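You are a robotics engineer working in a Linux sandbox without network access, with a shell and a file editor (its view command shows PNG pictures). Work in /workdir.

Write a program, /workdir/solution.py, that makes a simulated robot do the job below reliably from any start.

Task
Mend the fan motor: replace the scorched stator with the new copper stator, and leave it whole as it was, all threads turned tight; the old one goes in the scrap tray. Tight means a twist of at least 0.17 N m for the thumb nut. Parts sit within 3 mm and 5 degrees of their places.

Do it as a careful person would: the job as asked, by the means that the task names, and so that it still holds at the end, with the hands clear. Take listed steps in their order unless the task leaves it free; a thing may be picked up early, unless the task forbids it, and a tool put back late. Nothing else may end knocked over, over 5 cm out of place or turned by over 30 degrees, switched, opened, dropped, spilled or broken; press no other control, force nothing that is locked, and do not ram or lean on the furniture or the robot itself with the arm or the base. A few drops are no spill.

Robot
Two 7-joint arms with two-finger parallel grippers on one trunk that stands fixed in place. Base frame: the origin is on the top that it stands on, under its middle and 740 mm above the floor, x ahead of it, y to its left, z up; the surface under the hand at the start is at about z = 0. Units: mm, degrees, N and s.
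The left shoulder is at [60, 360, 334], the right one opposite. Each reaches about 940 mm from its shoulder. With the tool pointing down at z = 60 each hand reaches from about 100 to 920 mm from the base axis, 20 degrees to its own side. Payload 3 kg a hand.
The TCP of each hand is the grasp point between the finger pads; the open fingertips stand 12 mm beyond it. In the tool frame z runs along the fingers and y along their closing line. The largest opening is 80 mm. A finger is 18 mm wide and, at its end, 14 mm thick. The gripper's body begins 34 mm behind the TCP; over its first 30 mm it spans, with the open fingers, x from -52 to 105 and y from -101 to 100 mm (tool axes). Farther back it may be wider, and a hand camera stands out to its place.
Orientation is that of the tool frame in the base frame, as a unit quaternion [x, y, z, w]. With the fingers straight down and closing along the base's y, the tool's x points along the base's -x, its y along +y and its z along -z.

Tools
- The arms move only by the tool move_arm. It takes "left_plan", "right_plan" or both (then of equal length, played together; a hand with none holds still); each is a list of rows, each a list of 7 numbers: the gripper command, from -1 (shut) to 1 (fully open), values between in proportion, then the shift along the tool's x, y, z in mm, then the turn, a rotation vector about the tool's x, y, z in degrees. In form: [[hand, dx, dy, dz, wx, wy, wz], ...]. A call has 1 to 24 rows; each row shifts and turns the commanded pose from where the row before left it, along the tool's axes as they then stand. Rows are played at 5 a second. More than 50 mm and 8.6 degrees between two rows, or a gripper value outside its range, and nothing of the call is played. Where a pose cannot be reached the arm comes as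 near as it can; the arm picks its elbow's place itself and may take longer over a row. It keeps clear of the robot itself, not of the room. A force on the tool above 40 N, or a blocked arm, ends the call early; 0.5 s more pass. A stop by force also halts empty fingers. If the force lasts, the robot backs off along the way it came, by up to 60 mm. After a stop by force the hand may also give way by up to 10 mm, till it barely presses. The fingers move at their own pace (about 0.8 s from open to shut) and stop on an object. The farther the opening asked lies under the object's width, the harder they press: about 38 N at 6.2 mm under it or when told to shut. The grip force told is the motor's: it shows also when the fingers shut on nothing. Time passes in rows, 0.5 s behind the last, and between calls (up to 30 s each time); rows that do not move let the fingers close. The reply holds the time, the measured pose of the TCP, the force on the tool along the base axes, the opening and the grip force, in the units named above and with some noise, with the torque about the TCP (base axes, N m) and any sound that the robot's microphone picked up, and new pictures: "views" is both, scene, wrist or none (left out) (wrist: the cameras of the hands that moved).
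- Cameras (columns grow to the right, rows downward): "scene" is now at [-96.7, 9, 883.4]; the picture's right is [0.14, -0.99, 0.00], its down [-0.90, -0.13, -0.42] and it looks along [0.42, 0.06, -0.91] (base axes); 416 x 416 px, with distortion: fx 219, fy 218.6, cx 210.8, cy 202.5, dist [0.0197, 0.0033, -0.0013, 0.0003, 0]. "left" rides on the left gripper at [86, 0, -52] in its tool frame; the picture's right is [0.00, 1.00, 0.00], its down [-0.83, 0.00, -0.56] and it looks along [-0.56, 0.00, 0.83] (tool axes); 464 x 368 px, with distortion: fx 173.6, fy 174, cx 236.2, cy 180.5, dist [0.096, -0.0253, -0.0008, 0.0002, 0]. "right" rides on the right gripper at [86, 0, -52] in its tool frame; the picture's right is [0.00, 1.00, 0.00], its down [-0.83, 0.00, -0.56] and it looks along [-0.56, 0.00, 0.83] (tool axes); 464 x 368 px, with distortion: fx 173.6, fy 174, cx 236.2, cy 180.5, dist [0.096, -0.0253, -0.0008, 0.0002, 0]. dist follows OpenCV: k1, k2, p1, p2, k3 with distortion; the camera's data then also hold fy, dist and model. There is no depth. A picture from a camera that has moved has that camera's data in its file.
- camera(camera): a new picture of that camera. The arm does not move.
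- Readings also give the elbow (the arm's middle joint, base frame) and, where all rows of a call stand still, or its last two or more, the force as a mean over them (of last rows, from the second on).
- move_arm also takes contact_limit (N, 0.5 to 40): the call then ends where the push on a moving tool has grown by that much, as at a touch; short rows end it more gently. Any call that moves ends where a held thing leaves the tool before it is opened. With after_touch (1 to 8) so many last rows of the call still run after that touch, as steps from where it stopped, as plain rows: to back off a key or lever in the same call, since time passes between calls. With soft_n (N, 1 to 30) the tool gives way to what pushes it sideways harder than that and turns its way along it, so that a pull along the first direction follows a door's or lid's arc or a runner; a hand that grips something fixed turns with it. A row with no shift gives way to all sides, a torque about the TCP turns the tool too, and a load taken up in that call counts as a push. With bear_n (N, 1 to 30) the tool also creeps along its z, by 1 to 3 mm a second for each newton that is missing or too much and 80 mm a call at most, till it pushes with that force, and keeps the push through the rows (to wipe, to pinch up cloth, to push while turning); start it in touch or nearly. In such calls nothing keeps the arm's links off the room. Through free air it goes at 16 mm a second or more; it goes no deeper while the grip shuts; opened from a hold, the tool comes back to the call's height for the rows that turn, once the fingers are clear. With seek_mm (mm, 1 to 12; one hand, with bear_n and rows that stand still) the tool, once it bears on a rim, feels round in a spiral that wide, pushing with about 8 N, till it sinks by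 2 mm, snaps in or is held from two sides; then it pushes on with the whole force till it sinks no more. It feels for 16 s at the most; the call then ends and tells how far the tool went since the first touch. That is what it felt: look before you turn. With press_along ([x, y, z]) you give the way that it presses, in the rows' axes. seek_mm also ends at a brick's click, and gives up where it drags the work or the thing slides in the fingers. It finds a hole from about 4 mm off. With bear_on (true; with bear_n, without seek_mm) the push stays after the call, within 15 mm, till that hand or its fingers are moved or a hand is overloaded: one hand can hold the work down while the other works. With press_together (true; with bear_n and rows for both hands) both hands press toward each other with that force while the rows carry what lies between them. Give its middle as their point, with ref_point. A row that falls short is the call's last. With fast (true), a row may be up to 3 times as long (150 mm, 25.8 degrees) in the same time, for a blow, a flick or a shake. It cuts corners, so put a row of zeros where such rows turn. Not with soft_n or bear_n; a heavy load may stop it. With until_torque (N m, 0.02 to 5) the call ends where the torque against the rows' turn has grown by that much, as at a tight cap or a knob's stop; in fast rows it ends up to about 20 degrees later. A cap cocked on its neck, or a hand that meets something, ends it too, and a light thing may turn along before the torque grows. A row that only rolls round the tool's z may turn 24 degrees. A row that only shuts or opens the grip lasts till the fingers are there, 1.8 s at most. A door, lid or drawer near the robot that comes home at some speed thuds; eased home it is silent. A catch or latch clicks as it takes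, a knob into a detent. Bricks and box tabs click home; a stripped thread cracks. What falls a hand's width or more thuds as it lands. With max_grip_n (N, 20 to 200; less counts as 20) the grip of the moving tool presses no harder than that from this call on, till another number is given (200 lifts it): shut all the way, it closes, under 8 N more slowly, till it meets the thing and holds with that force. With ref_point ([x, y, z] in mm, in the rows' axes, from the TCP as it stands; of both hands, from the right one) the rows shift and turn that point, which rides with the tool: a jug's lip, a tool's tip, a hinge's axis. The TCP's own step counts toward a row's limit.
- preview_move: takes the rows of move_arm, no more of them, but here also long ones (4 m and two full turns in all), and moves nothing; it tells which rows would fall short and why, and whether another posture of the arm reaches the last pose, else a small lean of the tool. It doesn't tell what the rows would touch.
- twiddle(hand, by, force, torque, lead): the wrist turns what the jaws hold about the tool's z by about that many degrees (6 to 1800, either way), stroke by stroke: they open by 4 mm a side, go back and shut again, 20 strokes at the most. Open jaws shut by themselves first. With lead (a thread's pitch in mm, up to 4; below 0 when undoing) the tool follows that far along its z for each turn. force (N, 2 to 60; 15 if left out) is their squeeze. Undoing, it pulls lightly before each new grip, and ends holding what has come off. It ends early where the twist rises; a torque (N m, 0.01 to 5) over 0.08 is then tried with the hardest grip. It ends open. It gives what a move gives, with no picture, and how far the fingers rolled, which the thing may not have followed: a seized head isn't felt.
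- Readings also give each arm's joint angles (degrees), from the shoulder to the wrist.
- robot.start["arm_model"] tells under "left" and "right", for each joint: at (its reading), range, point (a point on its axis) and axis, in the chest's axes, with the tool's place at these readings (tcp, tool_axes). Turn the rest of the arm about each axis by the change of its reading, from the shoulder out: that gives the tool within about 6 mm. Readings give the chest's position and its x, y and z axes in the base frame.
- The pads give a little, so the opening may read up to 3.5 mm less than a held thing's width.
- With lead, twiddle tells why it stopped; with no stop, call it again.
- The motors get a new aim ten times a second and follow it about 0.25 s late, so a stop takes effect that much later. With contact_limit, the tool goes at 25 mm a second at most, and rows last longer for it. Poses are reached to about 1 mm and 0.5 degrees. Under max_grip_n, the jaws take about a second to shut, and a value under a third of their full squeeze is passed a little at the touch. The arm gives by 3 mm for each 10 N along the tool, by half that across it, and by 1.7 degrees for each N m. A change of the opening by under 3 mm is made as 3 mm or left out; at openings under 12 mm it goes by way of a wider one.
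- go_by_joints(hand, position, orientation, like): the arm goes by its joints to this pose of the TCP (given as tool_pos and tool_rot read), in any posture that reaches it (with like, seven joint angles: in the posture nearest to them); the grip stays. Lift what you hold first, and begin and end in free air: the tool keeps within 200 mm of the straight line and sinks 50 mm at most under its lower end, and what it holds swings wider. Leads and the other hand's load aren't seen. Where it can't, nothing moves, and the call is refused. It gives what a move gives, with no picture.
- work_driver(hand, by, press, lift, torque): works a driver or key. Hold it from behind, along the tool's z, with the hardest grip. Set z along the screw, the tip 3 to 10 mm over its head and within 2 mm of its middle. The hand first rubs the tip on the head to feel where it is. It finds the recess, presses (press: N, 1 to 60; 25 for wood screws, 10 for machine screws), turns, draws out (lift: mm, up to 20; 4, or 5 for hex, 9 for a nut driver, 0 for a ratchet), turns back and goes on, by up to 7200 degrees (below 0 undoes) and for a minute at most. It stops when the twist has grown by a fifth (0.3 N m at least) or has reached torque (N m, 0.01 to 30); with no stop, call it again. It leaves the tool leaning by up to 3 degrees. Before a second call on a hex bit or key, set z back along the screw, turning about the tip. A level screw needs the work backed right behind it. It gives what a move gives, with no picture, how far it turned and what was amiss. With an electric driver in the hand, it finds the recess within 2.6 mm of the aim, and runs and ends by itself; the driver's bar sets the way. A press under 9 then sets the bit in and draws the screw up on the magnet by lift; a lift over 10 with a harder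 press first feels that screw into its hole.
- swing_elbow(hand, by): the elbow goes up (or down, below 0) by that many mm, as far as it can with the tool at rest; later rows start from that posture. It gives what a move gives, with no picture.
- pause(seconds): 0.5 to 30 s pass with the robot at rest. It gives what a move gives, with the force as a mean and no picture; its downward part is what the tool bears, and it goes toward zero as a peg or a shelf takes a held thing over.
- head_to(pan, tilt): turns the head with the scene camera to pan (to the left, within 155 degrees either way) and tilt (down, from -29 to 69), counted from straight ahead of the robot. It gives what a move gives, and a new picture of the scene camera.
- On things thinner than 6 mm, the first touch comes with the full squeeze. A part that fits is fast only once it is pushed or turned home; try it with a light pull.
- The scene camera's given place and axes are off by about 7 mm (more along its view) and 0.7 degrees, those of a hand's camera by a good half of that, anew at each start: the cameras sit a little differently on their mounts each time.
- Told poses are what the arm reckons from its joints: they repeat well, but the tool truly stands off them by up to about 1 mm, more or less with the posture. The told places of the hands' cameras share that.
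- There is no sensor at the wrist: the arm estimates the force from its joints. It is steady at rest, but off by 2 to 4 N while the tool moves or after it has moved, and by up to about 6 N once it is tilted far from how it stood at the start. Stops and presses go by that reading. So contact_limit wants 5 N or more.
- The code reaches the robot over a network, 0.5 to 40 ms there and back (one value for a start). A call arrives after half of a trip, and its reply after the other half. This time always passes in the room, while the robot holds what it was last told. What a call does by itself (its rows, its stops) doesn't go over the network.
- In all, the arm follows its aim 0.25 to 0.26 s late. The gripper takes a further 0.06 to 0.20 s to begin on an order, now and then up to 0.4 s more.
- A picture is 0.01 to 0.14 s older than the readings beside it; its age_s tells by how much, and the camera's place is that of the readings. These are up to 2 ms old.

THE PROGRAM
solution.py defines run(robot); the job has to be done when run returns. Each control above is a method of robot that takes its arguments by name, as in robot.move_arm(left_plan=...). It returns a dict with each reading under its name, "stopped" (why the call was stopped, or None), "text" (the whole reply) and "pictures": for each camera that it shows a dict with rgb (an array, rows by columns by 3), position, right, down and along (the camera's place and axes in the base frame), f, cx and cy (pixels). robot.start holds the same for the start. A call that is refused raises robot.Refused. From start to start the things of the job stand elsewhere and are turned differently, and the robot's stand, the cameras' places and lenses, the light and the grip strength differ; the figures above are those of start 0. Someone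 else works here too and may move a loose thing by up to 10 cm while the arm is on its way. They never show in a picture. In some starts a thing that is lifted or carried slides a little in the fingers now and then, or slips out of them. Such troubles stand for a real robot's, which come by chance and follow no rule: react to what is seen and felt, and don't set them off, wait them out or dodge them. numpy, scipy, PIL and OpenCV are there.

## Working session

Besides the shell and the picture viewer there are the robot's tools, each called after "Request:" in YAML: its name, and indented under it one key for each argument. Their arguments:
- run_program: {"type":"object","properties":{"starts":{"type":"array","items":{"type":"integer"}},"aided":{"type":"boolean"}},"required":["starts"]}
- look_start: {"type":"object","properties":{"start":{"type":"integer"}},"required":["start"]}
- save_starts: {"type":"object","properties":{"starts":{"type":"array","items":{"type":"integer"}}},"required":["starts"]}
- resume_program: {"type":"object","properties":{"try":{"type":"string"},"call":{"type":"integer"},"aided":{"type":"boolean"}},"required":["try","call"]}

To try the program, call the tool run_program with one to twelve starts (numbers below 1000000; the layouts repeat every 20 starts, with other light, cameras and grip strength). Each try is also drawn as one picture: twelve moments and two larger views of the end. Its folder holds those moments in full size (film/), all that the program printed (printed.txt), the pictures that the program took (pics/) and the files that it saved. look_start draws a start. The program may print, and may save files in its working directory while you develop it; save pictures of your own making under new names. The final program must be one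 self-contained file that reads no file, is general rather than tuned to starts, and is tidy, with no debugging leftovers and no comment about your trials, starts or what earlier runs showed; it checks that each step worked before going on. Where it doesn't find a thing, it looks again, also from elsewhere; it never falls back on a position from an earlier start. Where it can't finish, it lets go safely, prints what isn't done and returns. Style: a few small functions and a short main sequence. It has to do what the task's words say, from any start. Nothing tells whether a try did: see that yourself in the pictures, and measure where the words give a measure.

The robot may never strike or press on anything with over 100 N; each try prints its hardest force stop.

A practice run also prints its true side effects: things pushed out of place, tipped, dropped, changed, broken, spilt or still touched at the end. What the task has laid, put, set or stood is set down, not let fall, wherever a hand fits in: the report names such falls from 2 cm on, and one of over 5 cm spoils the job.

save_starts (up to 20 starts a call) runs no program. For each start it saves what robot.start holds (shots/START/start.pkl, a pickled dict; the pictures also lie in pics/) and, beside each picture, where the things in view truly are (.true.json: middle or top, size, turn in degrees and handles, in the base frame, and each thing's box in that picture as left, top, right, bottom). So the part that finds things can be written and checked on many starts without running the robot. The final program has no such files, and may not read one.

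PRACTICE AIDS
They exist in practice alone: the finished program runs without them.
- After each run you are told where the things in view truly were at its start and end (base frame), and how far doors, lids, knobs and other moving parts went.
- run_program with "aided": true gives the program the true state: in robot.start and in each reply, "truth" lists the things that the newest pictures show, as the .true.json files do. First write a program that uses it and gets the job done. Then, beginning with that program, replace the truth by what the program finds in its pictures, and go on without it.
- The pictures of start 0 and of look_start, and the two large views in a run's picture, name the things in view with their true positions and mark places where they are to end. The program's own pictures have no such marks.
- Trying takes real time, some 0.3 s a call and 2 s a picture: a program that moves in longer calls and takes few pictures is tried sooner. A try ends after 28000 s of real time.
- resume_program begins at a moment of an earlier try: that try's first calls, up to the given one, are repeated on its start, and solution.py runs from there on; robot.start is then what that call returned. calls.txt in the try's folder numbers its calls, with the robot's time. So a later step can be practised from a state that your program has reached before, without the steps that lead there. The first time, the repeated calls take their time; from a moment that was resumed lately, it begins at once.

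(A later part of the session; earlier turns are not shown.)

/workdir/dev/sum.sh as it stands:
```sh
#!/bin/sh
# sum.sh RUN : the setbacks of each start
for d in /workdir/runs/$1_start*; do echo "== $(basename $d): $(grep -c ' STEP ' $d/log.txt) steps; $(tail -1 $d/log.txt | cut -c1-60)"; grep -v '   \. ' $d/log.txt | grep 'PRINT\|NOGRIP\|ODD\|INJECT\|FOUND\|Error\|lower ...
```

Request:
run_program:
  starts: [300,302,304,306,308,309,311,313,315,316,318]
  aided: true

```text
start 300: the program ran to its end; ended at 1053 s after 622 calls; force stops 0; side effects: none; picture: runs/058_start300/film.png
truly, at the start (base frame, mm): motor base middle [255.0, 141.0, 52.0], turned -132.0 degrees; copper stator middle [314.0, -30.0, 20.0], turned 19.0 degrees; bearing bracket middle [255.0, 141.0, 82.0], turned -132.0 degrees; thumb nut middle [287.0, 176.0, 101.0], turned -132.0 degrees; thumb nut middle [223.0, 105.0, 101.0], turned -132.0 degrees; scorched stator middle [255.0, 141.0, 47.0], turned -132.0 degrees; scrap top [290.0, -170.0, 4.0], turned -90.0 degrees; fan motor leaflet middle [558.0, 180.0, 133.0], turned -100.0 degrees; rotor block middle [360.0, 270.0, 10.0], turned -90.0 degrees; scrap tray middle [290.0, -170.0, 11.0], turned -90.0 degrees
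truly, at the end (base frame, mm): motor base middle [255.0, 141.0, 52.0], turned -132.0 degrees; copper stator middle [255.0, 140.0, 47.0], turned -42.0 degrees; rotor middle [254.0, 141.0, 71.0], turned -88.0 degrees; bearing bracket middle [254.0, 140.0, 82.0], turned -131.0 degrees; thumb nut middle [287.0, 176.0, 101.0], turned -24.0 degrees; thumb nut middle [222.0, 105.0, 101.0], turned -3.0 degrees; scorched stator middle [293.0, -169.0, 24.0], turned -15.0 degrees; scrap top [290.0, -170.0, 4.0], turned -90.0 degrees
Trying again: the new stator slipped out of the fingers.
Trying again: the bracket slipped out of the fingers.

start 302: the program ran to its end; ended at 1986 s after 975 calls; force stops 0; side effects: none; picture: runs/058_start302/film.png
truly, at the start (base frame, mm): motor base middle [329.0, 26.0, 52.0], turned -60.0 degrees; copper stator middle [203.0, -127.0, 20.0], turned 124.0 degrees; rotor middle [329.0, 26.0, 71.0], turned -60.0 degrees; bearing bracket middle [329.0, 26.0, 82.0], turned -60.0 degrees; thumb nut middle [305.0, 67.0, 101.0], turned -60.0 degrees; thumb nut middle [353.0, -16.0, 101.0], turned -60.0 degrees; scorched stator middle [329.0, 26.0, 47.0], turned -60.0 degrees; scrap top [240.0, -270.0, 4.0], turned -90.0 degrees; fan motor leaflet middle [526.0, -65.0, 133.0], turned -87.0 degrees; rotor block middle [310.0, 170.0, 10.0], turned -90.0 degrees; scrap tray middle [240.0, -270.0, 11.0], turned -90.0 degrees; primary coil middle [290.0, -505.0, 14.0], turned -90.0 degrees
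truly, at the end (base frame, mm): motor base middle [327.0, 23.0, 52.0], turned -61.0 degrees; copper stator middle [327.0, 23.0, 47.0], turned -151.0 degrees; rotor middle [327.0, 22.0, 71.0], turned -28.0 degrees; bearing bracket middle [326.0, 22.0, 82.0], turned -61.0 degrees; thumb nut middle [303.0, 65.0, 101.0], turned 92.0 degrees; thumb nut middle [350.0, -19.0, 101.0], turned 23.0 degrees; scorched stator middle [240.0, -269.0, 24.0], turned -120.0 degrees; scrap top [240.0, -270.0, 4.0], turned -90.0 degrees
Trying again: the thumb nut slipped out of the fingers.
Trying again: the thumb nut slipped out of the fingers.
Trying again: the bracket slipped out of the fingers.
Trying again: the fingers did not close on the bracket.
Trying again: the rotor slipped out of the fingers.
Trying again: the right hand has no room at [309. 177.].
Trying again: the bracket slipped out of the fingers.

start 304: the program ran to its end; ended at 1349 s after 708 calls; force stops 0; side effects: none; picture: runs/058_start304/film.png
truly, at the start (base frame, mm): motor base middle [350.0, 82.0, 52.0], turned -113.0 degrees; copper stator middle [195.0, 81.0, 20.0], turned -16.0 degrees; bearing bracket middle [350.0, 82.0, 82.0], turned -113.0 degrees; scorched stator middle [350.0, 82.0, 47.0], turned -113.0 degrees; scrap top [187.0, -114.0, 4.0], turned 146.0 degrees; fan motor leaflet middle [556.0, 171.0, 133.0], turned -87.0 degrees; rotor block middle [360.0, 270.0, 10.0], turned -90.0 degrees
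truly, at the end (base frame, mm): motor base middle [349.0, 82.0, 52.0], turned -114.0 degrees; copper stator middle [349.0, 83.0, 47.0], turned -24.0 degrees; rotor middle [349.0, 83.0, 71.0], turned -149.0 degrees; bearing bracket middle [349.0, 83.0, 82.0], turned -114.0 degrees; thumb nut middle [368.0, 126.0, 101.0], turned 142.0 degrees; thumb nut middle [330.0, 38.0, 101.0], turned 70.0 degrees; scorched stator middle [187.0, -113.0, 24.0], turned -109.0 degrees; scrap top [187.0, -114.0, 4.0], turned 146.0 degrees
Trying again: the rotor slipped out of the fingers.
Trying again: the thumb nut slipped out of the fingers.

start 306: the program ran to its end; ended at 1491 s after 783 calls; force stops 0; side effects: none; picture: runs/058_start306/film.png
truly, at the start (base frame, mm): motor base middle [321.0, 120.0, 52.0], turned -59.0 degrees; copper stator middle [328.0, -43.0, 20.0], turned 142.0 degrees; rotor middle [321.0, 120.0, 71.0], turned -59.0 degrees; bearing bracket middle [321.0, 120.0, 82.0], turned -59.0 degrees; thumb nut middle [297.0, 161.0, 101.0], turned -59.0 degrees; thumb nut middle [346.0, 79.0, 101.0], turned -59.0 degrees; scorched stator middle [321.0, 120.0, 47.0], turned -59.0 degrees; scrap top [290.0, -170.0, 4.0], turned -90.0 degrees; fan motor leaflet middle [579.0, 121.0, 133.0], turned -90.0 degrees; rotor block middle [360.0, 270.0, 10.0], turned -90.0 degrees
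truly, at the end (base frame, mm): motor base middle [318.0, 121.0, 52.0], turned -58.0 degrees; copper stator middle [318.0, 120.0, 47.0], turned -148.0 degrees; rotor middle [318.0, 121.0, 71.0], turned -57.0 degrees; bearing bracket middle [318.0, 121.0, 82.0], turned -58.0 degrees; thumb nut middle [292.0, 161.0, 101.0], turned 90.0 degrees; thumb nut middle [343.0, 80.0, 101.0], turned 118.0 degrees; scorched stator middle [291.0, -170.0, 24.0], turned -15.0 degrees; scrap top [290.0, -170.0, 4.0], turned -90.0 degrees
Trying again: the rotor slipped out of the fingers.
Trying again: the new stator slipped out of the fingers.
Trying again: the bracket slipped out of the fingers.
Trying again: the thumb nut slipped out of the fingers.
Trying again: the thumb nut slipped out of the fingers.

start 308: the program ran to its end; ended at 1071 s after 630 calls; force stops 0; side effects: none; picture: runs/058_start308/film.png
truly, at the start (base frame, mm): motor base middle [180.0, 77.0, 52.0], turned -97.0 degrees; copper stator middle [393.0, -25.0, 20.0], turned 146.0 degrees; bearing bracket middle [180.0, 77.0, 82.0], turned -97.0 degrees; thumb nut middle [186.0, 125.0, 101.0], turned -97.0 degrees; thumb nut middle [174.0, 30.0, 101.0], turned -97.0 degrees; scorched stator middle [180.0, 77.0, 47.0], turned -97.0 degrees; scrap top [261.0, -87.0, 4.0], turned -23.0 degrees; fan motor leaflet middle [623.0, -6.0, 133.0], turned -93.0 degrees; rotor block middle [360.0, 270.0, 10.0], turned -90.0 degrees
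truly, at the end (base frame, mm): motor base middle [179.0, 77.0, 52.0], turned -97.0 degrees; copper stator middle [178.0, 77.0, 47.0], turned 82.0 degrees; rotor middle [178.0, 77.0, 71.0], turned -97.0 degrees; bearing bracket middle [179.0, 77.0, 82.0], turned 83.0 degrees; thumb nut middle [185.0, 125.0, 101.0], turned 131.0 degrees; thumb nut middle [172.0, 30.0, 101.0], turned 154.0 degrees; scorched stator middle [260.0, -88.0, 24.0], turned -98.0 degrees; scrap top [261.0, -87.0, 4.0], turned -23.0 degrees
Trying again: the new stator slipped out of the fingers.
Trying again: the bracket slipped out of the fingers.

start 309: the program ran to its end; ended at 1141 s after 640 calls; force stops 0; side effects: none; picture: runs/058_start309/film.png
truly, at the start (base frame, mm): motor base middle [326.0, -11.0, 52.0], turned -86.0 degrees; copper stator middle [160.0, -42.0, 20.0], turned -56.0 degrees; bearing bracket middle [326.0, -11.0, 82.0], turned -86.0 degrees; thumb nut middle [323.0, 37.0, 101.0], turned -86.0 degrees; thumb nut middle [330.0, -58.0, 101.0], turned -86.0 degrees; scorched stator middle [326.0, -11.0, 47.0], turned -86.0 degrees; scrap top [240.0, -220.0, 4.0], turned -90.0 degrees; fan motor leaflet middle [558.0, 38.0, 133.0], turned -93.0 degrees; primary coil middle [290.0, -455.0, 14.0], turned -90.0 degrees; rotor block middle [310.0, 220.0, 10.0], turned -90.0 degrees; scrap tray middle [240.0, -220.0, 11.0], turned -90.0 degrees; fibre spacer middle [292.0, -548.0, 20.0], turned -90.0 degrees; iron yoke middle [380.0, -590.0, 12.0], turned -90.0 degrees
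truly, at the end (base frame, mm): motor base middle [328.0, -10.0, 52.0], turned -86.0 degrees; copper stator middle [328.0, -10.0, 47.0], turned -86.0 degrees; rotor middle [328.0, -10.0, 71.0], turned -86.0 degrees; bearing bracket middle [328.0, -10.0, 82.0], turned -86.0 degrees; thumb nut middle [324.0, 38.0, 101.0], turned -149.0 degrees; thumb nut middle [331.0, -58.0, 101.0], turned -172.0 degrees; scorched stator middle [240.0, -219.0, 24.0], turned -120.0 degrees; scrap top [240.0, -221.0, 4.0], turned -90.0 degrees
Trying again: the thumb nut slipped out of the fingers.
Trying again: the scorched stator slipped out of the fingers.

start 311: the program ran to its end; ended at 1977 s after 731 calls; force stops 1, the hardest at 40 N; side effects: none; picture: runs/058_start311/film.png
truly, at the start (base frame, mm): motor base middle [311.0, 105.0, 52.0], turned -103.0 degrees; copper stator middle [184.0, -38.0, 20.0], turned 22.0 degrees; bearing bracket middle [311.0, 105.0, 82.0], turned -103.0 degrees; thumb nut middle [321.0, 152.0, 101.0], turned -103.0 degrees; thumb nut middle [300.0, 58.0, 101.0], turned -103.0 degrees; scorched stator middle [311.0, 105.0, 47.0], turned -103.0 degrees; scrap top [153.0, 123.0, 4.0], turned 8.0 degrees; rotor block middle [310.0, 320.0, 10.0], turned -90.0 degrees; fan motor leaflet middle [529.0, 166.0, 133.0], turned -93.0 degrees
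truly, at the end (base frame, mm): motor base middle [304.0, 113.0, 52.0], turned -112.0 degrees; copper stator middle [184.0, -38.0, 20.0], turned 22.0 degrees; rotor middle [309.0, 320.0, 55.0], turned -27.0 degrees; thrust collar middle [337.0, -135.0, 5.0], turned -113.0 degrees; bearing bracket middle [501.0, -220.0, 25.0], turned -105.0 degrees; thumb nut middle [326.0, -72.0, 7.0], turned -174.0 degrees; thumb nut middle [400.0, -160.0, 7.0], turned 144.0 degrees; scorched stator middle [293.0, 119.0, 55.0], turned -150.0 degrees; scrap top [140.0, 119.0, 4.0], turned 15.0 degrees
Trying again: the rotor slipped out of the fingers.
Trying again: the right hand fell short of [312. 326. 132.  60. -60.  -0.].
Trying again: I find no place for the rotor.
Trying again: the right hand was stopped: stopped in row 7 (right hand): the arm was blocked (forearm on something outside); the commanded pose is now the measured one.
Trying again: the right hand was stopped: stopped in row 5 (right hand): the force on the tool passed its limit at 40 N (the readings are from after the stop); the commanded pose is now the measured one.
Trying again: the right hand fell short of [266. 123. 128.  66.  -0.  -0.].
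Trying again: I cannot get at the scorched stator.
Trying again: I cannot get at the scorched stator.
Trying again: I cannot get at the scorched stator.
Trying again: I cannot get at the scorched stator.
Trying again: I cannot get at the scorched stator.
Trying again: I cannot get at the scorched stator.
Trying again: I cannot get at the scorched stator.
Giving up: I cannot get at the scorched stator. Not done: scrap the scorched stator; fit the new stator; fit the rotor; fit the collar; fit the bracket; screw a thumb nut on tight; screw a thumb nut on tight; put the motor back in its place.

start 313: the program ran to its end; ended at 1753 s after 862 calls; force stops 1, the hardest at 40 N; side effects: none; picture: runs/058_start313/film.png
truly, at the start (base frame, mm): motor base middle [247.0, 114.0, 52.0], turned -148.0 degrees; copper stator middle [142.0, -125.0, 20.0], turned -147.0 degrees; bearing bracket middle [247.0, 114.0, 82.0], turned -148.0 degrees; thumb nut middle [287.0, 140.0, 101.0], turned -148.0 degrees; thumb nut middle [206.0, 89.0, 101.0], turned -148.0 degrees; scorched stator middle [247.0, 114.0, 47.0], turned -148.0 degrees; scrap top [296.0, -106.0, 4.0], turned 174.0 degrees; fan motor leaflet middle [570.0, 83.0, 133.0], turned -78.0 degrees; rotor block middle [360.0, 270.0, 10.0], turned -90.0 degrees; scrap tray middle [296.0, -106.0, 11.0], turned 174.0 degrees
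truly, at the end (base frame, mm): motor base middle [246.0, 114.0, 52.0], turned -149.0 degrees; copper stator middle [245.0, 114.0, 47.0], turned 121.0 degrees; rotor middle [245.0, 114.0, 71.0], turned -145.0 degrees; bearing bracket middle [245.0, 115.0, 82.0], turned -149.0 degrees; thumb nut middle [287.0, 139.0, 101.0], turned -173.0 degrees; thumb nut middle [204.0, 90.0, 101.0], turned 20.0 degrees; scorched stator middle [302.0, -108.0, 24.0], turned 172.0 degrees; scrap top [301.0, -109.0, 4.0], turned 172.0 degrees
Trying again: the bracket slipped out of the fingers.
Trying again: the rotor slipped out of the fingers.
Trying again: the new stator slipped out of the fingers.
Trying again: the thumb nut slipped out of the fingers.

start 315: the program ran to its end; ended at 1082 s after 623 calls; force stops 1, the hardest at 40 N; side effects: none; picture: runs/058_start315/film.png
truly, at the start (base frame, mm): motor base middle [200.0, 91.0, 52.0], turned -140.0 degrees; copper stator middle [416.0, 62.0, 20.0], turned 101.0 degrees; bearing bracket middle [200.0, 91.0, 82.0], turned -140.0 degrees; thumb nut middle [237.0, 122.0, 101.0], turned -140.0 degrees; thumb nut middle [163.0, 60.0, 101.0], turned -140.0 degrees; scorched stator middle [200.0, 91.0, 47.0], turned -140.0 degrees; scrap top [283.0, -85.0, 4.0], turned 21.0 degrees; fan motor leaflet middle [582.0, 53.0, 133.0], turned -95.0 degrees; scrap tray middle [283.0, -85.0, 11.0], turned 21.0 degrees; rotor block middle [360.0, 170.0, 10.0], turned -90.0 degrees
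truly, at the end (base frame, mm): motor base middle [202.0, 88.0, 52.0], turned -138.0 degrees; copper stator middle [202.0, 88.0, 47.0], turned 42.0 degrees; rotor middle [202.0, 88.0, 71.0], turned -137.0 degrees; bearing bracket middle [203.0, 88.0, 82.0], turned 42.0 degrees; thumb nut middle [237.0, 120.0, 101.0], turned 151.0 degrees; thumb nut middle [166.0, 56.0, 101.0], turned 6.0 degrees; scorched stator middle [282.0, -85.0, 24.0], turned -144.0 degrees; scrap top [283.0, -85.0, 4.0], turned 21.0 degrees
Trying again: the bracket slipped out of the fingers.

start 316: the program ran to its end; ended at 1072 s after 661 calls; force stops 0; side effects: none; picture: runs/058_start316/film.png
truly, at the start (base frame, mm): motor base middle [372.0, 55.0, 52.0], turned -39.0 degrees; copper stator middle [136.0, 179.0, 20.0], turned 169.0 degrees; bearing bracket middle [372.0, 55.0, 82.0], turned -39.0 degrees; scorched stator middle [372.0, 55.0, 47.0], turned -39.0 degrees; scrap top [186.0, 35.0, 4.0], turned 144.0 degrees; fan motor leaflet middle [602.0, 175.0, 133.0], turned -85.0 degrees; rotor block middle [360.0, 270.0, 10.0], turned -90.0 degrees
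truly, at the end (base frame, mm): motor base middle [369.0, 51.0, 52.0], turned -43.0 degrees; copper stator middle [369.0, 51.0, 47.0], turned -133.0 degrees; rotor middle [369.0, 51.0, 71.0], turned -43.0 degrees; bearing bracket middle [369.0, 50.0, 82.0], turned -43.0 degrees; thumb nut middle [334.0, 84.0, 101.0], turned 171.0 degrees; thumb nut middle [404.0, 19.0, 101.0], turned -69.0 degrees; scorched stator middle [187.0, 34.0, 24.0], turned -35.0 degrees; scrap top [186.0, 35.0, 4.0], turned 144.0 degrees
Trying again: the thumb nut slipped out of the fingers.

start 318: the program ran to its end; ended at 1280 s after 690 calls; force stops 0; side effects: none; picture: runs/058_start318/film.png
truly, at the start (base frame, mm): motor base middle [229.0, 136.0, 52.0], turned -65.0 degrees; copper stator middle [417.0, 77.0, 20.0], turned -39.0 degrees; bearing bracket middle [229.0, 136.0, 82.0], turned -65.0 degrees; thumb nut middle [209.0, 179.0, 101.0], turned -65.0 degrees; thumb nut middle [249.0, 92.0, 101.0], turned -65.0 degrees; scorched stator middle [229.0, 136.0, 47.0], turned -65.0 degrees; scrap top [290.0, -70.0, 4.0], turned -90.0 degrees; rotor block middle [360.0, 370.0, 10.0], turned -90.0 degrees; fan motor leaflet middle [603.0, 250.0, 133.0], turned -95.0 degrees
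truly, at the end (base frame, mm): motor base middle [229.0, 131.0, 52.0], turned -66.0 degrees; copper stator middle [229.0, 131.0, 47.0], turned -66.0 degrees; rotor middle [229.0, 131.0, 71.0], turned 99.0 degrees; bearing bracket middle [229.0, 130.0, 82.0], turned -67.0 degrees; thumb nut middle [210.0, 175.0, 101.0], turned 150.0 degrees; thumb nut middle [248.0, 87.0, 101.0], turned -8.0 degrees; scorched stator middle [290.0, -70.0, 24.0], turned -60.0 degrees; scrap top [290.0, -70.0, 4.0], turned -90.0 degrees
Trying again: the bracket slipped out of the fingers.
Trying again: the rotor slipped out of the fingers.
```

```bash
cd /workdir && ls && cat build.sh && wc -l src/*.py && N=30 dev/sum.sh 058 | cut -c1-200 | tail -60
```

```text
__pycache__
build.sh
dev
good_044.py
pics
runs
shots
solution.py
src
src_v023
src_v028
src_v030
src_v032
src_v034
src_v037
src_v041
src_v042
src_v043
src_v048
src_v053
src_v056
src_v058
start0
truth.txt
#!/bin/sh
# build.sh [debug]
cd /workdir; cat src/a_*.py src/b_*.py src/c_*.py src/d_*.py src/e_*.py > solution.py
[ "$1" = debug ] && cat dev/debug.py >> solution.py
python3 -m py_compile solution.py && (python3 -m pyflakes solution.py 2>/dev/null; wc -l solution.py)
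  248 src/a_shapes.py
  339 src/b_vision.py
  214 src/c_hand.py
  395 src/d_bench.py
  578 src/e_job.py
 1774 total
 935.6 #425 FOUND collar None [-121 7 8] tilt 90 fit 0.63 err [-1. 0.5 0.4] yaw 0 tilt 90
 980.8 #435 ODD collar 17.5 [355 223 17 107 30 0] o 15.9 rest 66
1076.7 #471 FOUND collar None [218 130 7] tilt 90 fit 0.58 err [-0.4 -0.6 -0.4] yaw 0 tilt 90
1119.9 #479 ODD collar 17.5 [340 -137 16 -2 -15 0] o 15.9 rest 24
1219 #519 FOUND collar None [219 122 4] tilt 0 fit 0.81 err [-0.4 -0.7 -0.7] yaw 0 tilt 180
1312 #562 INJECT scorched stator
1318.4 #567 ! the right hand fell short of [266. 123. 128. 66. -0. -0.].
1369.7 #588 FOUND scorched stator None [-1 -13 53] tilt 26 fit 0.41 err [-0.5 -0.2 -1.3] yaw -6.3 tilt 25
1369.7 #588 NOGRIP scorched stator
1369.7 #588 ! I cannot get at the scorched stator.
1450.4 #607 FOUND scorched stator None [-2 -13 53] tilt 25 fit 0.47 err [-0.4 0. -1.1] yaw -5.9 tilt 25
1450.4 #607 NOGRIP scorched stator
1450.4 #607 ! I cannot get at the scorched stator.
1531.2 #627 FOUND scorched stator None [-2 -13 53] tilt 24 fit 0.45 err [-0.4 -0. -1.2] yaw -0.4 tilt 25
1531.2 #627 NOGRIP scorched stator
1531.2 #627 ! I cannot get at the scorched stator.
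1612.4 #647 FOUND scorched stator None [-2 -13 53] tilt 24 fit 0.47 err [-0.2 0. -1.3] yaw -6 tilt 25
1612.4 #647 NOGRIP scorched stator
== 058_start313: 12 steps; 1752.8 #862 END cpu 472
 349.3 #209 INJECT bracket
 356.1 #214 ! the bracket slipped out of the fingers.
 401.1 #232 FOUND bracket None [-38 133 24] tilt 0 fit 0.71 err [ 0.3 0.7 -0.4] yaw 0.2 tilt 0
 445.7 #240 ODD thumb nut 23 [402 62 16 45 15 0] o 21.5 rest 0
 479.9 #260 FOUND thumb nut None [-24 319 6] tilt 0 fit 0.92 err [ 0. 1.2 -1.4] yaw 0 tilt 0
 479.9 #260 NOGRIP thumb nut
 479.9 #260 NOGRIP thumb nut
 571.2 #306 INJECT rotor
 578 #311 ! the rotor slipped out of the fingers.
 619.6 #329 FOUND rotor None [-82 -113 21] tilt 78 fit 0.34 err [ 0.5 0.7 -1.4] yaw 0 tilt 79
 731.5 #355 FOUND collar rotor [-104 -139 28] tilt 78 fit 0.54 err [ 1. 1.6 -0.1] yaw 0 tilt 79
 774.8 #364 ODD rotor 8 [260 271 35 92 22 16] o 7.4 rest 0
 813.3 #388 FOUND rotor rotor block [-180 -71 56] tilt 0 fit 0.43 err [0.4 0.7 0.6] yaw 0 tilt 0
 861.8 #397 FOUND collar rotor [-180 -71 67] tilt 0 fit 0.64 err [0.4 0.7 0.6] yaw 0 tilt 0
1035.9 #485 ! the new stator slipped out of the fingers.
1129.9 #517 FOUND new stator None [110 130 27] tilt 30 fit 0.53 err [ 0.6 1. -0.6] yaw -7.5 tilt 30
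1180.8 #528 ODD new stator 56 [220 -55 34 144 7 -14] o 55.9 rest 0
1229.5 #557 FOUND new stator None [-115 105 18] tilt 0 fit 0.48 err [ 0.4 1.1 -1.3] yaw -0.4 tilt 0
1404.3 #660 ! the thumb nut slipped out of the fingers.
1449.5 #680 FOUND thumb nut None [-50 136 5] tilt 0 fit 0.92 err [ 0.4 0.9 -1.4] yaw 0 tilt 0
== 058_start315: 12 steps; 1081.8 #623 END cpu 121
 349.4 #203 INJECT bracket
 356.9 #208 ! the bracket slipped out of the fingers.
 447.3 #239 FOUND bracket None [-97 -65 25] tilt 0 fit 0.79 err [ 1.1 -0. 0.2] yaw -0.4 tilt 0
 487 #246 ODD bracket 26 [231 206 52 256 0 0] o 25.5 rest 0
 530.9 #269 FOUND bracket None [23 474 25] tilt 0 fit 0.80 err [0.9 0.3 0.1] yaw -0.1 tilt 0
== 058_start316: 12 steps; 1072.5 #661 END cpu 115
 579.7 #367 INJECT thumb nut
 585.4 #372 ! the thumb nut slipped out of the fingers.
 707.1 #409 FOUND thumb nut None [90 -145 6] tilt 0 fit 0.91 err [-1.2 -0.1 -0.7] yaw 0 tilt 0
== 058_start318: 12 steps; 1279.7 #690 END cpu 254
 362.4 #219 INJECT bracket
 368.6 #224 ! the bracket slipped out of the fingers.
 413.9 #245 FOUND bracket motor [-0 -0 83] tilt 0 fit 0.36 err [0.3 1. 0.3] yaw -0 tilt 0
 496.5 #284 INJECT rotor
 503.7 #289 ! the rotor slipped out of the fingers.
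 584.8 #318 FOUND rotor None [-22 112 21] tilt 78 fit 0.44 err [ 1.4 -0.2 -1. ] yaw 0 tilt 77
 634.4 #327 FOUND collar rotor [-15 121 23] tilt 78 fit 0.55 err [ 0.7 -0.3 -0.7] yaw 0 tilt 77
 675.3 #335 ODD rotor 8 [361 191 40 163 -33 -0] o 7.3 rest 0
 720.7 #359 FOUND rotor rotor block [-157 218 56] tilt 0 fit 0.42 err [1.2 1. 0.7] yaw 0 tilt 0
 771.1 #368 FOUND collar rotor [-157 218 67] tilt 0 fit 0.66 err [1.2 0. 0.7] yaw 0 tilt 0
```

```bash
cd /workdir && cat src/a_shapes.py src/c_hand.py
```

```text
"""Mend the fan motor: take it apart, swap its stator and put it together again.

Lengths are in mm and angles in degrees. A pose is a 4 x 4 matrix; a stance is a hand's x, y, z, yaw,
pitch and roll. A hand's own frame has z up, away from the fingertips, and its camera on the -x side.
"""
from collections import namedtuple
from contextlib import suppress
from functools import cached_property, lru_cache
from itertools import chain, cycle, islice, product, takewhile

import cv2
import numpy as np
from numpy.linalg import inv, norm
from scipy.linalg import null_space
from scipy.ndimage import maximum_filter1d
from scipy.spatial.transform import Rotation


class Setback(Exception):
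    """A step did not work; it may be tried again."""


class OutOfReach(Setback):
    """An arm cannot get to where it is to go."""


# ------------------------------------------------------------------ geometry

def frame(x=0.0, y=0.0, z=0.0, yaw=0.0, pitch=0.0, roll=0.0):
    return rigid((x, y, z), Rotation.from_euler("ZYX", (yaw, pitch, roll), degrees=True).as_matrix())


def rigid(position, axes):
    pose = np.tile(np.eye(4), (*np.shape(axes)[:-2], 1, 1))
    pose[..., :3, 3], pose[..., :3, :3] = position, axes
    return pose


def nudge(step):
    """The pose that shifts by step[:3] and turns by the rotation vector step[3:]."""
    return rigid(step[..., :3], Rotation.from_rotvec(step[..., 3:], degrees=True).as_matrix())


def as_step(pose):
    return np.r_[pose[:3, 3], Rotation.from_matrix(pose[:3, :3]).as_rotvec(degrees=True)]


def as_stance(pose, near_yaw=0.0):
    yaw, pitch, roll = Rotation.from_matrix(pose[:3, :3]).as_euler("ZYX", degrees=True)
    return np.r_[pose[:3, 3], near_yaw + wrap(yaw - near_yaw), pitch, roll]


def apply(pose, points):
    """The points as a pose places them; for a stack of poses, a stack of such points."""
    return points @ pose[..., :3, :3].swapaxes(-1, -2) + (pose[:, None, :3, 3] if pose.ndim > 2 else pose[:3, 3])


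def tilt_of(pose):
    return np.degrees(np.arccos(np.clip(pose[..., 2, 2], -1, 1)))


def spun(pose, yaw):
    """The pose turned about the vertical through its origin."""
    return rigid(pose[:3, 3], frame(yaw=yaw)[:3, :3] @ pose[:3, :3])


def raised(stance, height):
    return stance + (0, 0, height, 0, 0, 0)


def wrap(angle, period=360.0):
    return (angle + period / 2) % period - period / 2


# A shape is a tuple of upright prisms with rounded corners. A "hole" is cut out of those before it,
# and a "blunt" prism takes up room but shows no sharp edges.
Prism = namedtuple("Prism", "length width corner z0 z1 x y sort", defaults=(0.0, 0.0, "sharp"))


def disc(diameter, z0, z1, x=0.0, y=0.0, sort="sharp"):
    return Prism(diameter, diameter, diameter / 2, z0, z1, x, y, sort)


def outline(prism, spacing):
    """Points round a prism and their outward normals, seen from above."""
    a, b, r = prism.length / 2 - prism.corner, prism.width / 2 - prism.corner, prism.corner
    n = max(int(1.6 * r / spacing), 3 if a + b == 0 else int(r > 1))
    points, normals = [], []
    for k, (sx, sy) in enumerate(((1, 1), (-1, 1), (-1, -1), (1, -1))):
        turn = (k + (np.arange(n) + 0.5) / max(n, 1)) * np.pi / 2
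        arc = np.c_[np.cos(turn), np.sin(turn)]
        start, side = np.array([sx * a, sy * b]), np.array([-(sx + sy) * a, (sx - sy) * b])
        out = np.array([sx - sy, sx + sy]) / 2
        m = int(norm(side) / spacing)
        points += [start + r * arc, start + r * out + np.outer((np.arange(m) + 0.5) / max(m, 1), side)]
        normals += [arc, np.tile(out, (m, 1))]
    return np.vstack(points) + (prism.x, prism.y), np.vstack(normals)


def outside(prism, points):
    """How far points lie outside a prism (below 0: inside)."""
    dx = np.maximum(np.abs(points[..., 0] - prism.x) - (prism.length / 2 - prism.corner), 0)
    dy = np.maximum(np.abs(points[..., 1] - prism.y) - (prism.width / 2 - prism.corner), 0)
    dz = np.abs(points[..., 2] - (prism.z0 + prism.z1) / 2) - (prism.z1 - prism.z0) / 2
    return np.maximum(np.sqrt(dx * dx + dy * dy) - prism.corner, dz)


def gaps(shape, points):
    return np.min([outside(prism, points) for prism in shape], axis=0)


def filled(shape, points):
    solid = np.zeros(points.shape[:-1], bool)
    for prism in shape:
        gap = outside(prism, points)
        solid = solid & (gap > 0.2) if prism.sort == "hole" else solid | (gap < -0.2)
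    return solid


@lru_cache(maxsize=None)
def skin(shape, spacing=3.5):
    """Points all over the outside of a shape."""
    points, rise = [], min(10, 3 * spacing)
    for prism in shape:
        rim = outline(prism, spacing)[0]
        x, y = np.meshgrid(*(np.arange(low, high, spacing) for low, high in zip(rim.min(0), rim.max(0))))
        face = np.c_[x.ravel(), y.ravel(), np.full(x.size, (prism.z0 + prism.z1) / 2)]
        face = face[outside(prism, face) < 0, :2]
        layers = [(rim, z) for z in np.linspace(prism.z0, prism.z1, 2 + int((prism.z1 - prism.z0) / rise))]
        points += [np.c_[xy, np.full(len(xy), z)] for xy, z in layers + [(face, prism.z0), (face, prism.z1)]]
    points = np.vstack(points)
    return points[filled(shape, points[:, None] + list(product((-0.6, 0.6), repeat=3))).any(1)]


def middle_of(shape):
    return np.array([0, 0, max(prism.z1 for prism in shape) / 2])


def edges(shape, eye, spacing):
    """Points and directions of a shape's rims, and of its sides as they stand out for an eye."""
    points, ways = [], []
    for prism in (prism for prism in shape if prism.sort != "blunt"):
        rim, normal = outline(prism, spacing)
        for z in (prism.z0, prism.z1):
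            points.append(np.c_[rim, np.full(len(rim), z)])
            ways.append(np.c_[-normal[:, 1], normal[:, 0], np.zeros(len(rim))])
        rim, ahead = outline(prism, 0.5)[0], np.array([prism.x, prism.y]) - eye[:2]
        bearing = np.arctan2((rim - eye[:2]) @ (-ahead[1], ahead[0]), (rim - eye[:2]) @ ahead)
        z = np.arange(prism.z0 + spacing / 2, prism.z1 - 1, spacing)
        if prism.sort == "sharp" and np.ptp(bearing) < 2.5:
            for k in (bearing.argmin(), bearing.argmax()):
                points.append(np.c_[np.tile(rim[k], (len(z), 1)), z])
                ways.append(np.tile((0.0, 0.0, 1.0), (len(z), 1)))
    return np.vstack(points), np.vstack(ways)


# ------------------------------------------------------------------ the things of the job

# Each shape stands on z = 0 and looks the same when turned by its period (0: it is round). A grip is a pose
# of the hand on it and the width that the jaws then read; pinches are further grips for when it has fallen.
# Rolled about its x it can rest at each of its tilts, and settles there if let go within its sway of them.
Kind = namedtuple("Kind", "shape colour period grip pinches tilts sway", defaults=(None, (), (0,), 0))
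Grip = namedtuple("Grip", "pose width")
STUDS = (-48.0, 48.0)
NUT_SEAT, NUT_FREE = 94.2, 100.8  # the height of a thumb nut when it is tight, and when it leaves the thread
BASE = Kind((Prism(124, 92, 2, 0, 15.3), *(Prism(23, 18, 0.5, 15.3, 21, x) for x in (-44.5, 44.5)),
             Prism(66.8, 66.8, 1, 15.3, 40), Prism(57.6, 57.6, 0.5, 35, 40, sort="hole"),
             disc(47.5, 15.3, 35, sort="hole"), disc(20, 15.3, 24), disc(9, 15.3, 24, sort="hole"),
             *(disc(10.3, 21, 88, x) for x in STUDS), *(disc(6, 88, 104, x) for x in STUDS)),
            "blue", 180, Grip(frame(z=108), 26))
STATOR = Kind((disc(47, 0, 39.5, sort="blunt"), Prism(56, 56, 5.6, 9.2, 31.7)), "copper", 90,
              Grip(frame(-10, 0, 27), 56), tuple(Grip(frame(z=z), 56) for z in (20, 27)), (0, 90), 15)
SCORCHED = STATOR._replace(colour="black")
ROTOR = Kind((disc(7.5, 0, 19), disc(30.4, 19, 39.7), disc(13.5, 39.7, 59), disc(44, 50, 51.5), disc(7.5, 59, 106)),
             "grey", 0, Grip(frame(z=86), 8),
             (Grip(frame(z=29), 30), *(Grip(frame(z=z), 8) for z in (6, 74, 86, 96))), (0, 78))
COLLAR = Kind((disc(17.5, 0, 10.5), disc(8.8, 0, 10.5, sort="hole")), "brass", 0,
              Grip(frame(z=13.5), 17.5), (Grip(frame(z=5), 17.5), Grip(frame(z=8), 17.5)), (0, 90), 24)
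BRACKET = Kind((*(Prism(8, 19, 0.5, 0, 30, x) for x in (-29, 29)), Prism(120, 40, 8.3, 30, 36), disc(26, 36, 48.5),
                disc(10, 30, 48.5, sort="hole"), *(disc(7.6, 30, 36, x, sort="hole") for x in STUDS)), "grey", 180,
               Grip(frame(z=35.5), 40),
               (Grip(frame(z=46, yaw=90), 26), *(Grip(frame(x, 0, 12, yaw=90), 8) for x in (-29, 29))), (0, 90, 180), 6)
NUT = Kind((disc(16, 0, 5.2), disc(23.6, 5.2, 14.2), disc(6.5, 0, 14.2, sort="hole")), "brass", 0,
           Grip(frame(z=16), 23), (Grip(frame(z=8), 23), Grip(frame(z=11), 23)), (0, 54, 90, 180), 21)
BLOCK = Kind((Prism(70.2, 70.2, 3.5, 0, 20), disc(9.4, 2, 20, sort="hole")), "tan", 90, Grip(frame(z=18), 70))
TRAY = Kind((Prism(115, 115, 3, 0, 22), Prism(109, 109, 1, 4, 22, sort="hole")), "red", 90, Grip(frame(0, 56, 20), 3))
LEAFLET = Kind((Prism(420, 304, 1, -1, 0),), "cream", 360, tilts=(60.5,))


class Thing:
    """A thing that rests on the table, or on a host (another thing or a hand) with which it moves."""

    def __init__(self, name, kind, host=None, local=np.eye(4)):
        self.name, self.kind, self.host, self.riders, self.lost = name, kind, None, [], False
        self.rest_on(host, local)

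    def rest_on(self, host, local):
        if self.host:
            self.host.riders.remove(self)
        if host:
            host.riders.append(self)
        self.host, self.local = host, local

    def lose(self):
        """Notes that this thing, and what rode on it, has to be looked for."""
        for member in self.members():
            member.rest_on(None, member.pose)
            member.lost = True

    @property
    def pose(self):
        return self.host.pose @ self.local if self.host else self.local

    @property
    def root(self):
        return self.host.root if isinstance(self.host, Thing) else self

    @property
    def radius(self):
        return norm(skin(self.kind.shape)[:, :2], axis=1).max()

    @property
    def middle(self):
        return apply(self.pose, middle_of(self.kind.shape))

    def members(self):
        return [self] + [member for rider in self.riders for member in rider.members()]

    def skin(self, spacing=3.5):
        return np.vstack([apply(member.pose, skin(member.kind.shape, spacing)) for member in self.members()])

    def grounded(self, pose):
        """The pose, raised or lowered till the thing rests on the table."""
        return frame(z=-apply(pose, skin(self.kind.shape))[:, 2].min()) @ pose

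    def seen_edges(self, eye, spacing):
        """The edges of this thing and its riders that an eye sees, all in this thing's frame."""
        places = {member: inv(self.pose) @ member.pose for member in self.root.members()}
        found = [(places[member], *edges(member.kind.shape, apply(inv(places[member]), eye), spacing))
                 for member in self.members()]
        points = np.vstack([apply(place, points) for place, points, _ in found])
        ways = np.vstack([ways @ place[:3, :3].T for place, _, ways in found])
        for steps in (np.r_[1.0, 2.0, 4.0], np.r_[3.0, 5:12, 12:100:2.5]):
            sight = (eye - points) / norm(eye - points, axis=1, keepdims=True)
            rays = points[:, None] + sight[:, None] * steps[:, None]
            hidden = [filled(member.kind.shape, apply(inv(place), rays)).any(1) for member, place in places.items()]
            points, ways = points[~np.any(hidden, axis=0)], ways[~np.any(hidden, axis=0)]
        return points, ways


# ------------------------------------------------------------------ the hands

TURN_OVER = np.diag([-1.0, 1.0, -1.0, 1.0])  # from a hand's frame to the robot's tool frame, and back
PALM = (Prism(62, 202, 15, 34, 110), Prism(24, 70, 2, 44, 110, 40), Prism(76, 50, 3, 34, 80, -67))
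WRIST = (disc(100, 110, 165), disc(240, 165, 260))
PALM_ROW = 318  # from this row on, a hand's picture shows its own body
NEAREST, FARTHEST = 295.0, 810.0  # where an upright hand works well, counted from its shoulder
ACROSS = 200.0  # how near it may come to the other shoulder
PAST = 95.0  # and how near its arm may pass the middle of the mast
SPANS = np.array([217.0, 712.0])  # from the shoulder to the wrist, with the elbow folded and stretched
STRAIGHT = 26.7  # what the elbow reads when it is straight
SHOULDER_HEIGHT = 334.0
TO_WRIST = np.array([-88.0, 0.0, 207.0])  # from an upright hand to its wrist: outwards, sideways and upwards
ROLL = 145.0  # how far a wrist may roll to either side
LEAN = 62.0  # and how far a hand may lean
TOUCH = 7.0


def fingers(opening):
    half = round(opening / 2)
    return tuple(prism for side in (-1, 1) for prism in (Prism(18, 15, 1, -12, 6, 0, side * (half + 7.5)),
                                                         Prism(22, 28, 1, 6, 34, 0, side * (half + 19))))


def leans(stances):
    return np.abs(np.array(stances)[..., 4:]).max() > 12


def kinship(stances, other):
    return np.exp(-norm((stances - other) / (60, 60, 300, 30, 15, 15), axis=-1) ** 2)


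def body(stances):
    """The hand behind its fingers; with the wrist, if it leans in any of the stances."""
    return PALM + WRIST if leans(stances) else PALM


def in_steps(start, stances, step):
    """The way from a start through the stances, cut into steps that a row can take."""
    path = [start]
    for stance in stances:
        change = stance - path[-1]
        only_rolls = norm(change[:3]) < 3 and np.abs(change[4:]).max() < 1
        count = int(max(norm(change[:3]) / step, norm(change[3:]) / (24 if only_rolls else 8))) + 1
        path += list(np.linspace(path[-1], stance, count + 1)[1:])
    return path


def ground_gap(pose, opening):
    """How far a hand can sink till its fingers touch the table or its body comes close to it."""
    return min(skin(shape, 9.0).dot(pose[2, :3]).min() + pose[2, 3] - margin
               for shape, margin in ((fingers(opening), 0), (PALM + WRIST, 5)))


class Hand:
    """One arm: where it is, what it holds, and its plain moves."""

    def __init__(self, robot, side):
        self.robot, self.side, self.sign = robot, side, 1 if side == "left" else -1
        self.shoulder = np.array([60.0, 360.0 * self.sign])
        self.mount, self.calibrated, self.barred = np.eye(4), False, []
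        self.riders, self.hold, self.seen = [], None, None
        self.read(robot.start)
        self.aim, self.jaws = self.stance, 80.0

    def read(self, reply):
        self.joints, self.opening = reply[self.side + "_joint angles"], reply[self.side + "_opening"]
        self.load, self.torque = -reply[self.side + "_contact_force"][2], reply[self.side + "_wrist_torque"][2]
        axes = Rotation.from_quat(reply[self.side + "_tool_rot"]).as_matrix()
        self.pose = rigid(reply[self.side + "_tool_pos"], axes) @ TURN_OVER
        self.stance = as_stance(self.pose, self.bearing(self.pose[:3, 3]) + self.sign * self.joints[6])
        return reply

    @property
    def twist(self):
        """How far the arm is from its plain posture, in which it moves and feels best."""
        return max(abs(self.joints[2]), abs(self.joints[4]), 90 * (self.joints[3] < STRAIGHT))

    def bearing(self, place):
        return np.degrees(np.arctan2(place[1] - self.shoulder[1], place[0] - self.shoulder[0]))

    def easy_yaw(self, place):
        """The yaw at which the wrist is in the middle of its range."""
        return self.bearing(place) - 45 * self.sign

    def elbow_room(self, places):
        """How much room the arm has to spare at places, beside the other arm and the mast."""
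        out = places[..., :2] - self.shoulder
        share = np.clip(-(out @ self.shoulder) / (1 + norm(out, axis=-1) ** 2), 0, 1)
        return np.minimum(norm(places[..., :2] - self.shoulder * (1, -1), axis=-1) - ACROSS,
                          norm(self.shoulder + share[..., None] * out, axis=-1) - PAST)

    def ease(self, places):
        """How far places lie inside the hand's working range (below 0: outside)."""
        distance = norm(places[..., :2] - self.shoulder, axis=-1)
        return np.min([distance - NEAREST, FARTHEST - distance, self.elbow_room(places)], axis=0)

    def within_reach(self, stance):
        """A stance is shifted to or from the shoulder if the elbow cannot fold or stretch enough for it."""
        out, axis = stance[:3] - np.r_[self.shoulder, SHOULDER_HEIGHT], frame(*stance)[:3, 2]
        shifts = np.outer(np.arange(-400, 400), np.r_[out[:2] / norm(out[:2]), 0])
        spans = np.hypot((out + shifts) @ axis + TO_WRIST[2], norm(np.cross(out + shifts, axis), axis=1) + TO_WRIST[0])
        best = np.argmin(norm(shifts, axis=1) + 1000 * (np.clip(spans, *SPANS) != spans))
        return stance + np.r_[shifts[best], 0, 0, 0]

    def doubt(self, stances):
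        """How much stances are like those that have not worked."""
        return sum(kinship(stances, other) for other in self.barred)

    def reaches(self, stance):
        """Whether the arm, once above a stance and turned to its yaw, can get down into it."""
        if norm(self.within_reach(stance) - stance) > 0.5:
            return False
        above = np.r_[stance[:2], max(self.aim[2], 150.0), stance[3], 0, 0]
        poses = [frame(*s) @ TURN_OVER for s in (self.aim, (self.aim + above) / 2, above, raised(stance, 50), stance)]
        plan = [[self.jaws / 40 - 1, *as_step(inv(before) @ after).tolist()] for before, after in zip(poses, poses[1:])]
        text = self.robot.preview_move(**{self.side + "_plan": plan})["text"]
        any_posture = "(row 1" in text or "(row 2" in text or not leans(stance)
        return "4 (row" not in text or (any_posture and "another posture" in text)

    def skin(self, opening, stances):
        """Points all over the hand and its load."""
        held = [apply(part.local, skin(part.kind.shape)) for part in self.riders]
        return np.vstack([skin(body(stances), 9.0), skin(fingers(opening), 5.0), *held])

    def misses(self, aim):
        """Whether the hand is not at an aim. While it grips something heavy or fixed, it may lag behind more."""
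        return np.abs(self.stance - aim).max() > (5 if self.jaws or self.riders else 15)

    def play(self, rows, aim, **options):
        """Plays rows that end at aim, and makes sure that what was held is still there."""
        plan = [[self.jaws / 40 - 1, *map(float, row)] for row in rows]
        try:
            reply = self.read(self.robot.move_arm(**{self.side + "_plan": plan}, **options))
        except self.robot.Refused as refusal:
            raise OutOfReach(f"a move of the {self.side} hand was refused: {refusal}") from refusal
        if reply["stopped"] or "bear_n" in options or (np.any(rows) and self.misses(aim)):
            self.aim = self.stance
        else:  # the arm sticks a little about its aim, so a reading in free air counts only in part
            self.aim = aim + 0.25 * (self.stance - aim) * bool(self.jaws or self.riders)
        if self.riders and self.jaws == 0 and self.opening < self.hold.width - 4.5:
            self.abandon("slipped out of the fingers")
        return reply

    def abandon(self, why):
        """Opens the fingers and rises from the part that they held, which has to be looked for anew."""
        part = self.riders[0]
        part.lose()
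        self.grip(min(self.hold.width + 16.0, 80.0))
        self.go(raised(self.aim, 35), step=12.0)
        raise Setback(f"the {part.name} {why}")

    def go(self, *stances, step=45.0, **options):
        """Goes straight from stance to stance; tells whether a touch or twist that was asked for ended it."""
        path = in_steps(self.aim, map(self.within_reach, in_steps(self.aim, stances, step)[1:]), step)
        poses = [frame(*stance) @ TURN_OVER for stance in path]
        rows = [as_step(inv(before) @ after) for before, after in zip(poses, poses[1:])]
        for first in range(0, len(rows), 24):
            aim = path[min(first + 24, len(rows))]
            stopped = self.play(rows[first:first + 24], aim, **options)["stopped"]
            if stopped and ("contact_limit" in options or "until_torque" in options):
                return True
            if stopped:
                self.barred.append(path[-1])
                self.go(path[max(np.argmin(norm(path - self.aim, axis=1)) - 2, 0)], contact_limit=30)
                raise Setback(f"the {self.side} hand was stopped: {stopped}")
            if self.misses(aim) and "bear_n" not in options:
                self.barred.append(path[-1])
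                raise OutOfReach(f"the {self.side} hand fell short of {path[-1].round()}")
        return False

    def feel(self, stance, step=2.0):
        """Goes gently towards a stance; tells whether something is in the way, felt twice over."""
        return all(self.go(stance, step=pace, contact_limit=TOUCH) for pace in (step, step / 2))

    def grip(self, opening, **options):
        if opening != self.jaws:
            self.jaws = opening
            self.play([np.zeros(6)], self.aim, **options)

    def view(self):
        """A new picture of the hand's camera, with the hand's own parts masked."""
        view = View(self.play([np.zeros(6)], self.aim, views="wrist")["pictures"][self.side], self.mount)
        view.free[PALM_ROW:] = 0
        view.hide(fingers(self.opening), self.pose, 1)
        return view

    def plain_posture(self, stance):
        """The joint angles for a stance, with the elbow straight above the forearm and any sideways lean left out."""
        bearing, distance = self.bearing(stance), norm(stance[:2] - self.shoulder)
        slant = np.degrees(np.arctan2(*frame(0, 0, 0, stance[3] - bearing, *stance[4:])[:3:2, 2]))
        out, _, up = apply(frame(distance, 0, stance[2] - SHOULDER_HEIGHT, pitch=slant), TO_WRIST)
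        upper, fore, span = 326.6, 392.8, np.clip(np.hypot(out, up), *SPANS)
        lean = np.degrees(np.arctan2(out, up) - np.arccos((upper ** 2 + span ** 2 - fore ** 2) / (2 * upper * span)))
        bend = np.degrees(np.arccos((span ** 2 - upper ** 2 - fore ** 2) / (2 * upper * fore)))
        return np.array([-self.sign * bearing, lean - 14.6, 0, bend + STRAIGHT, 0, 167.9 - lean - bend + slant,
                         self.sign * (stance[3] - bearing)])

    def strain(self, stances):
        """By how many degrees each of the stances bends the wrist back farther than is good for it."""
        return np.array([leans(stance) and max(-20 - self.plain_posture(stance)[5], 0) for stance in stances], float)

    def swing(self, stance, shoulder=0.0):
        """Goes to a stance high in free air: by the joints into the plain posture, or with the shoulder turned."""
        orientation = Rotation.from_matrix((frame(*stance) @ TURN_OVER)[:3, :3]).as_quat().tolist()
        like = self.plain_posture(stance) + (shoulder, 0, -shoulder, 0, 0, 0, 0)
        try:
            self.read(self.robot.go_by_joints(hand=self.side, position=stance[:3].tolist(), orientation=orientation,
                                              like=like.tolist()))
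            self.aim = self.stance
        except self.robot.Refused:
            self.go(stance)
```

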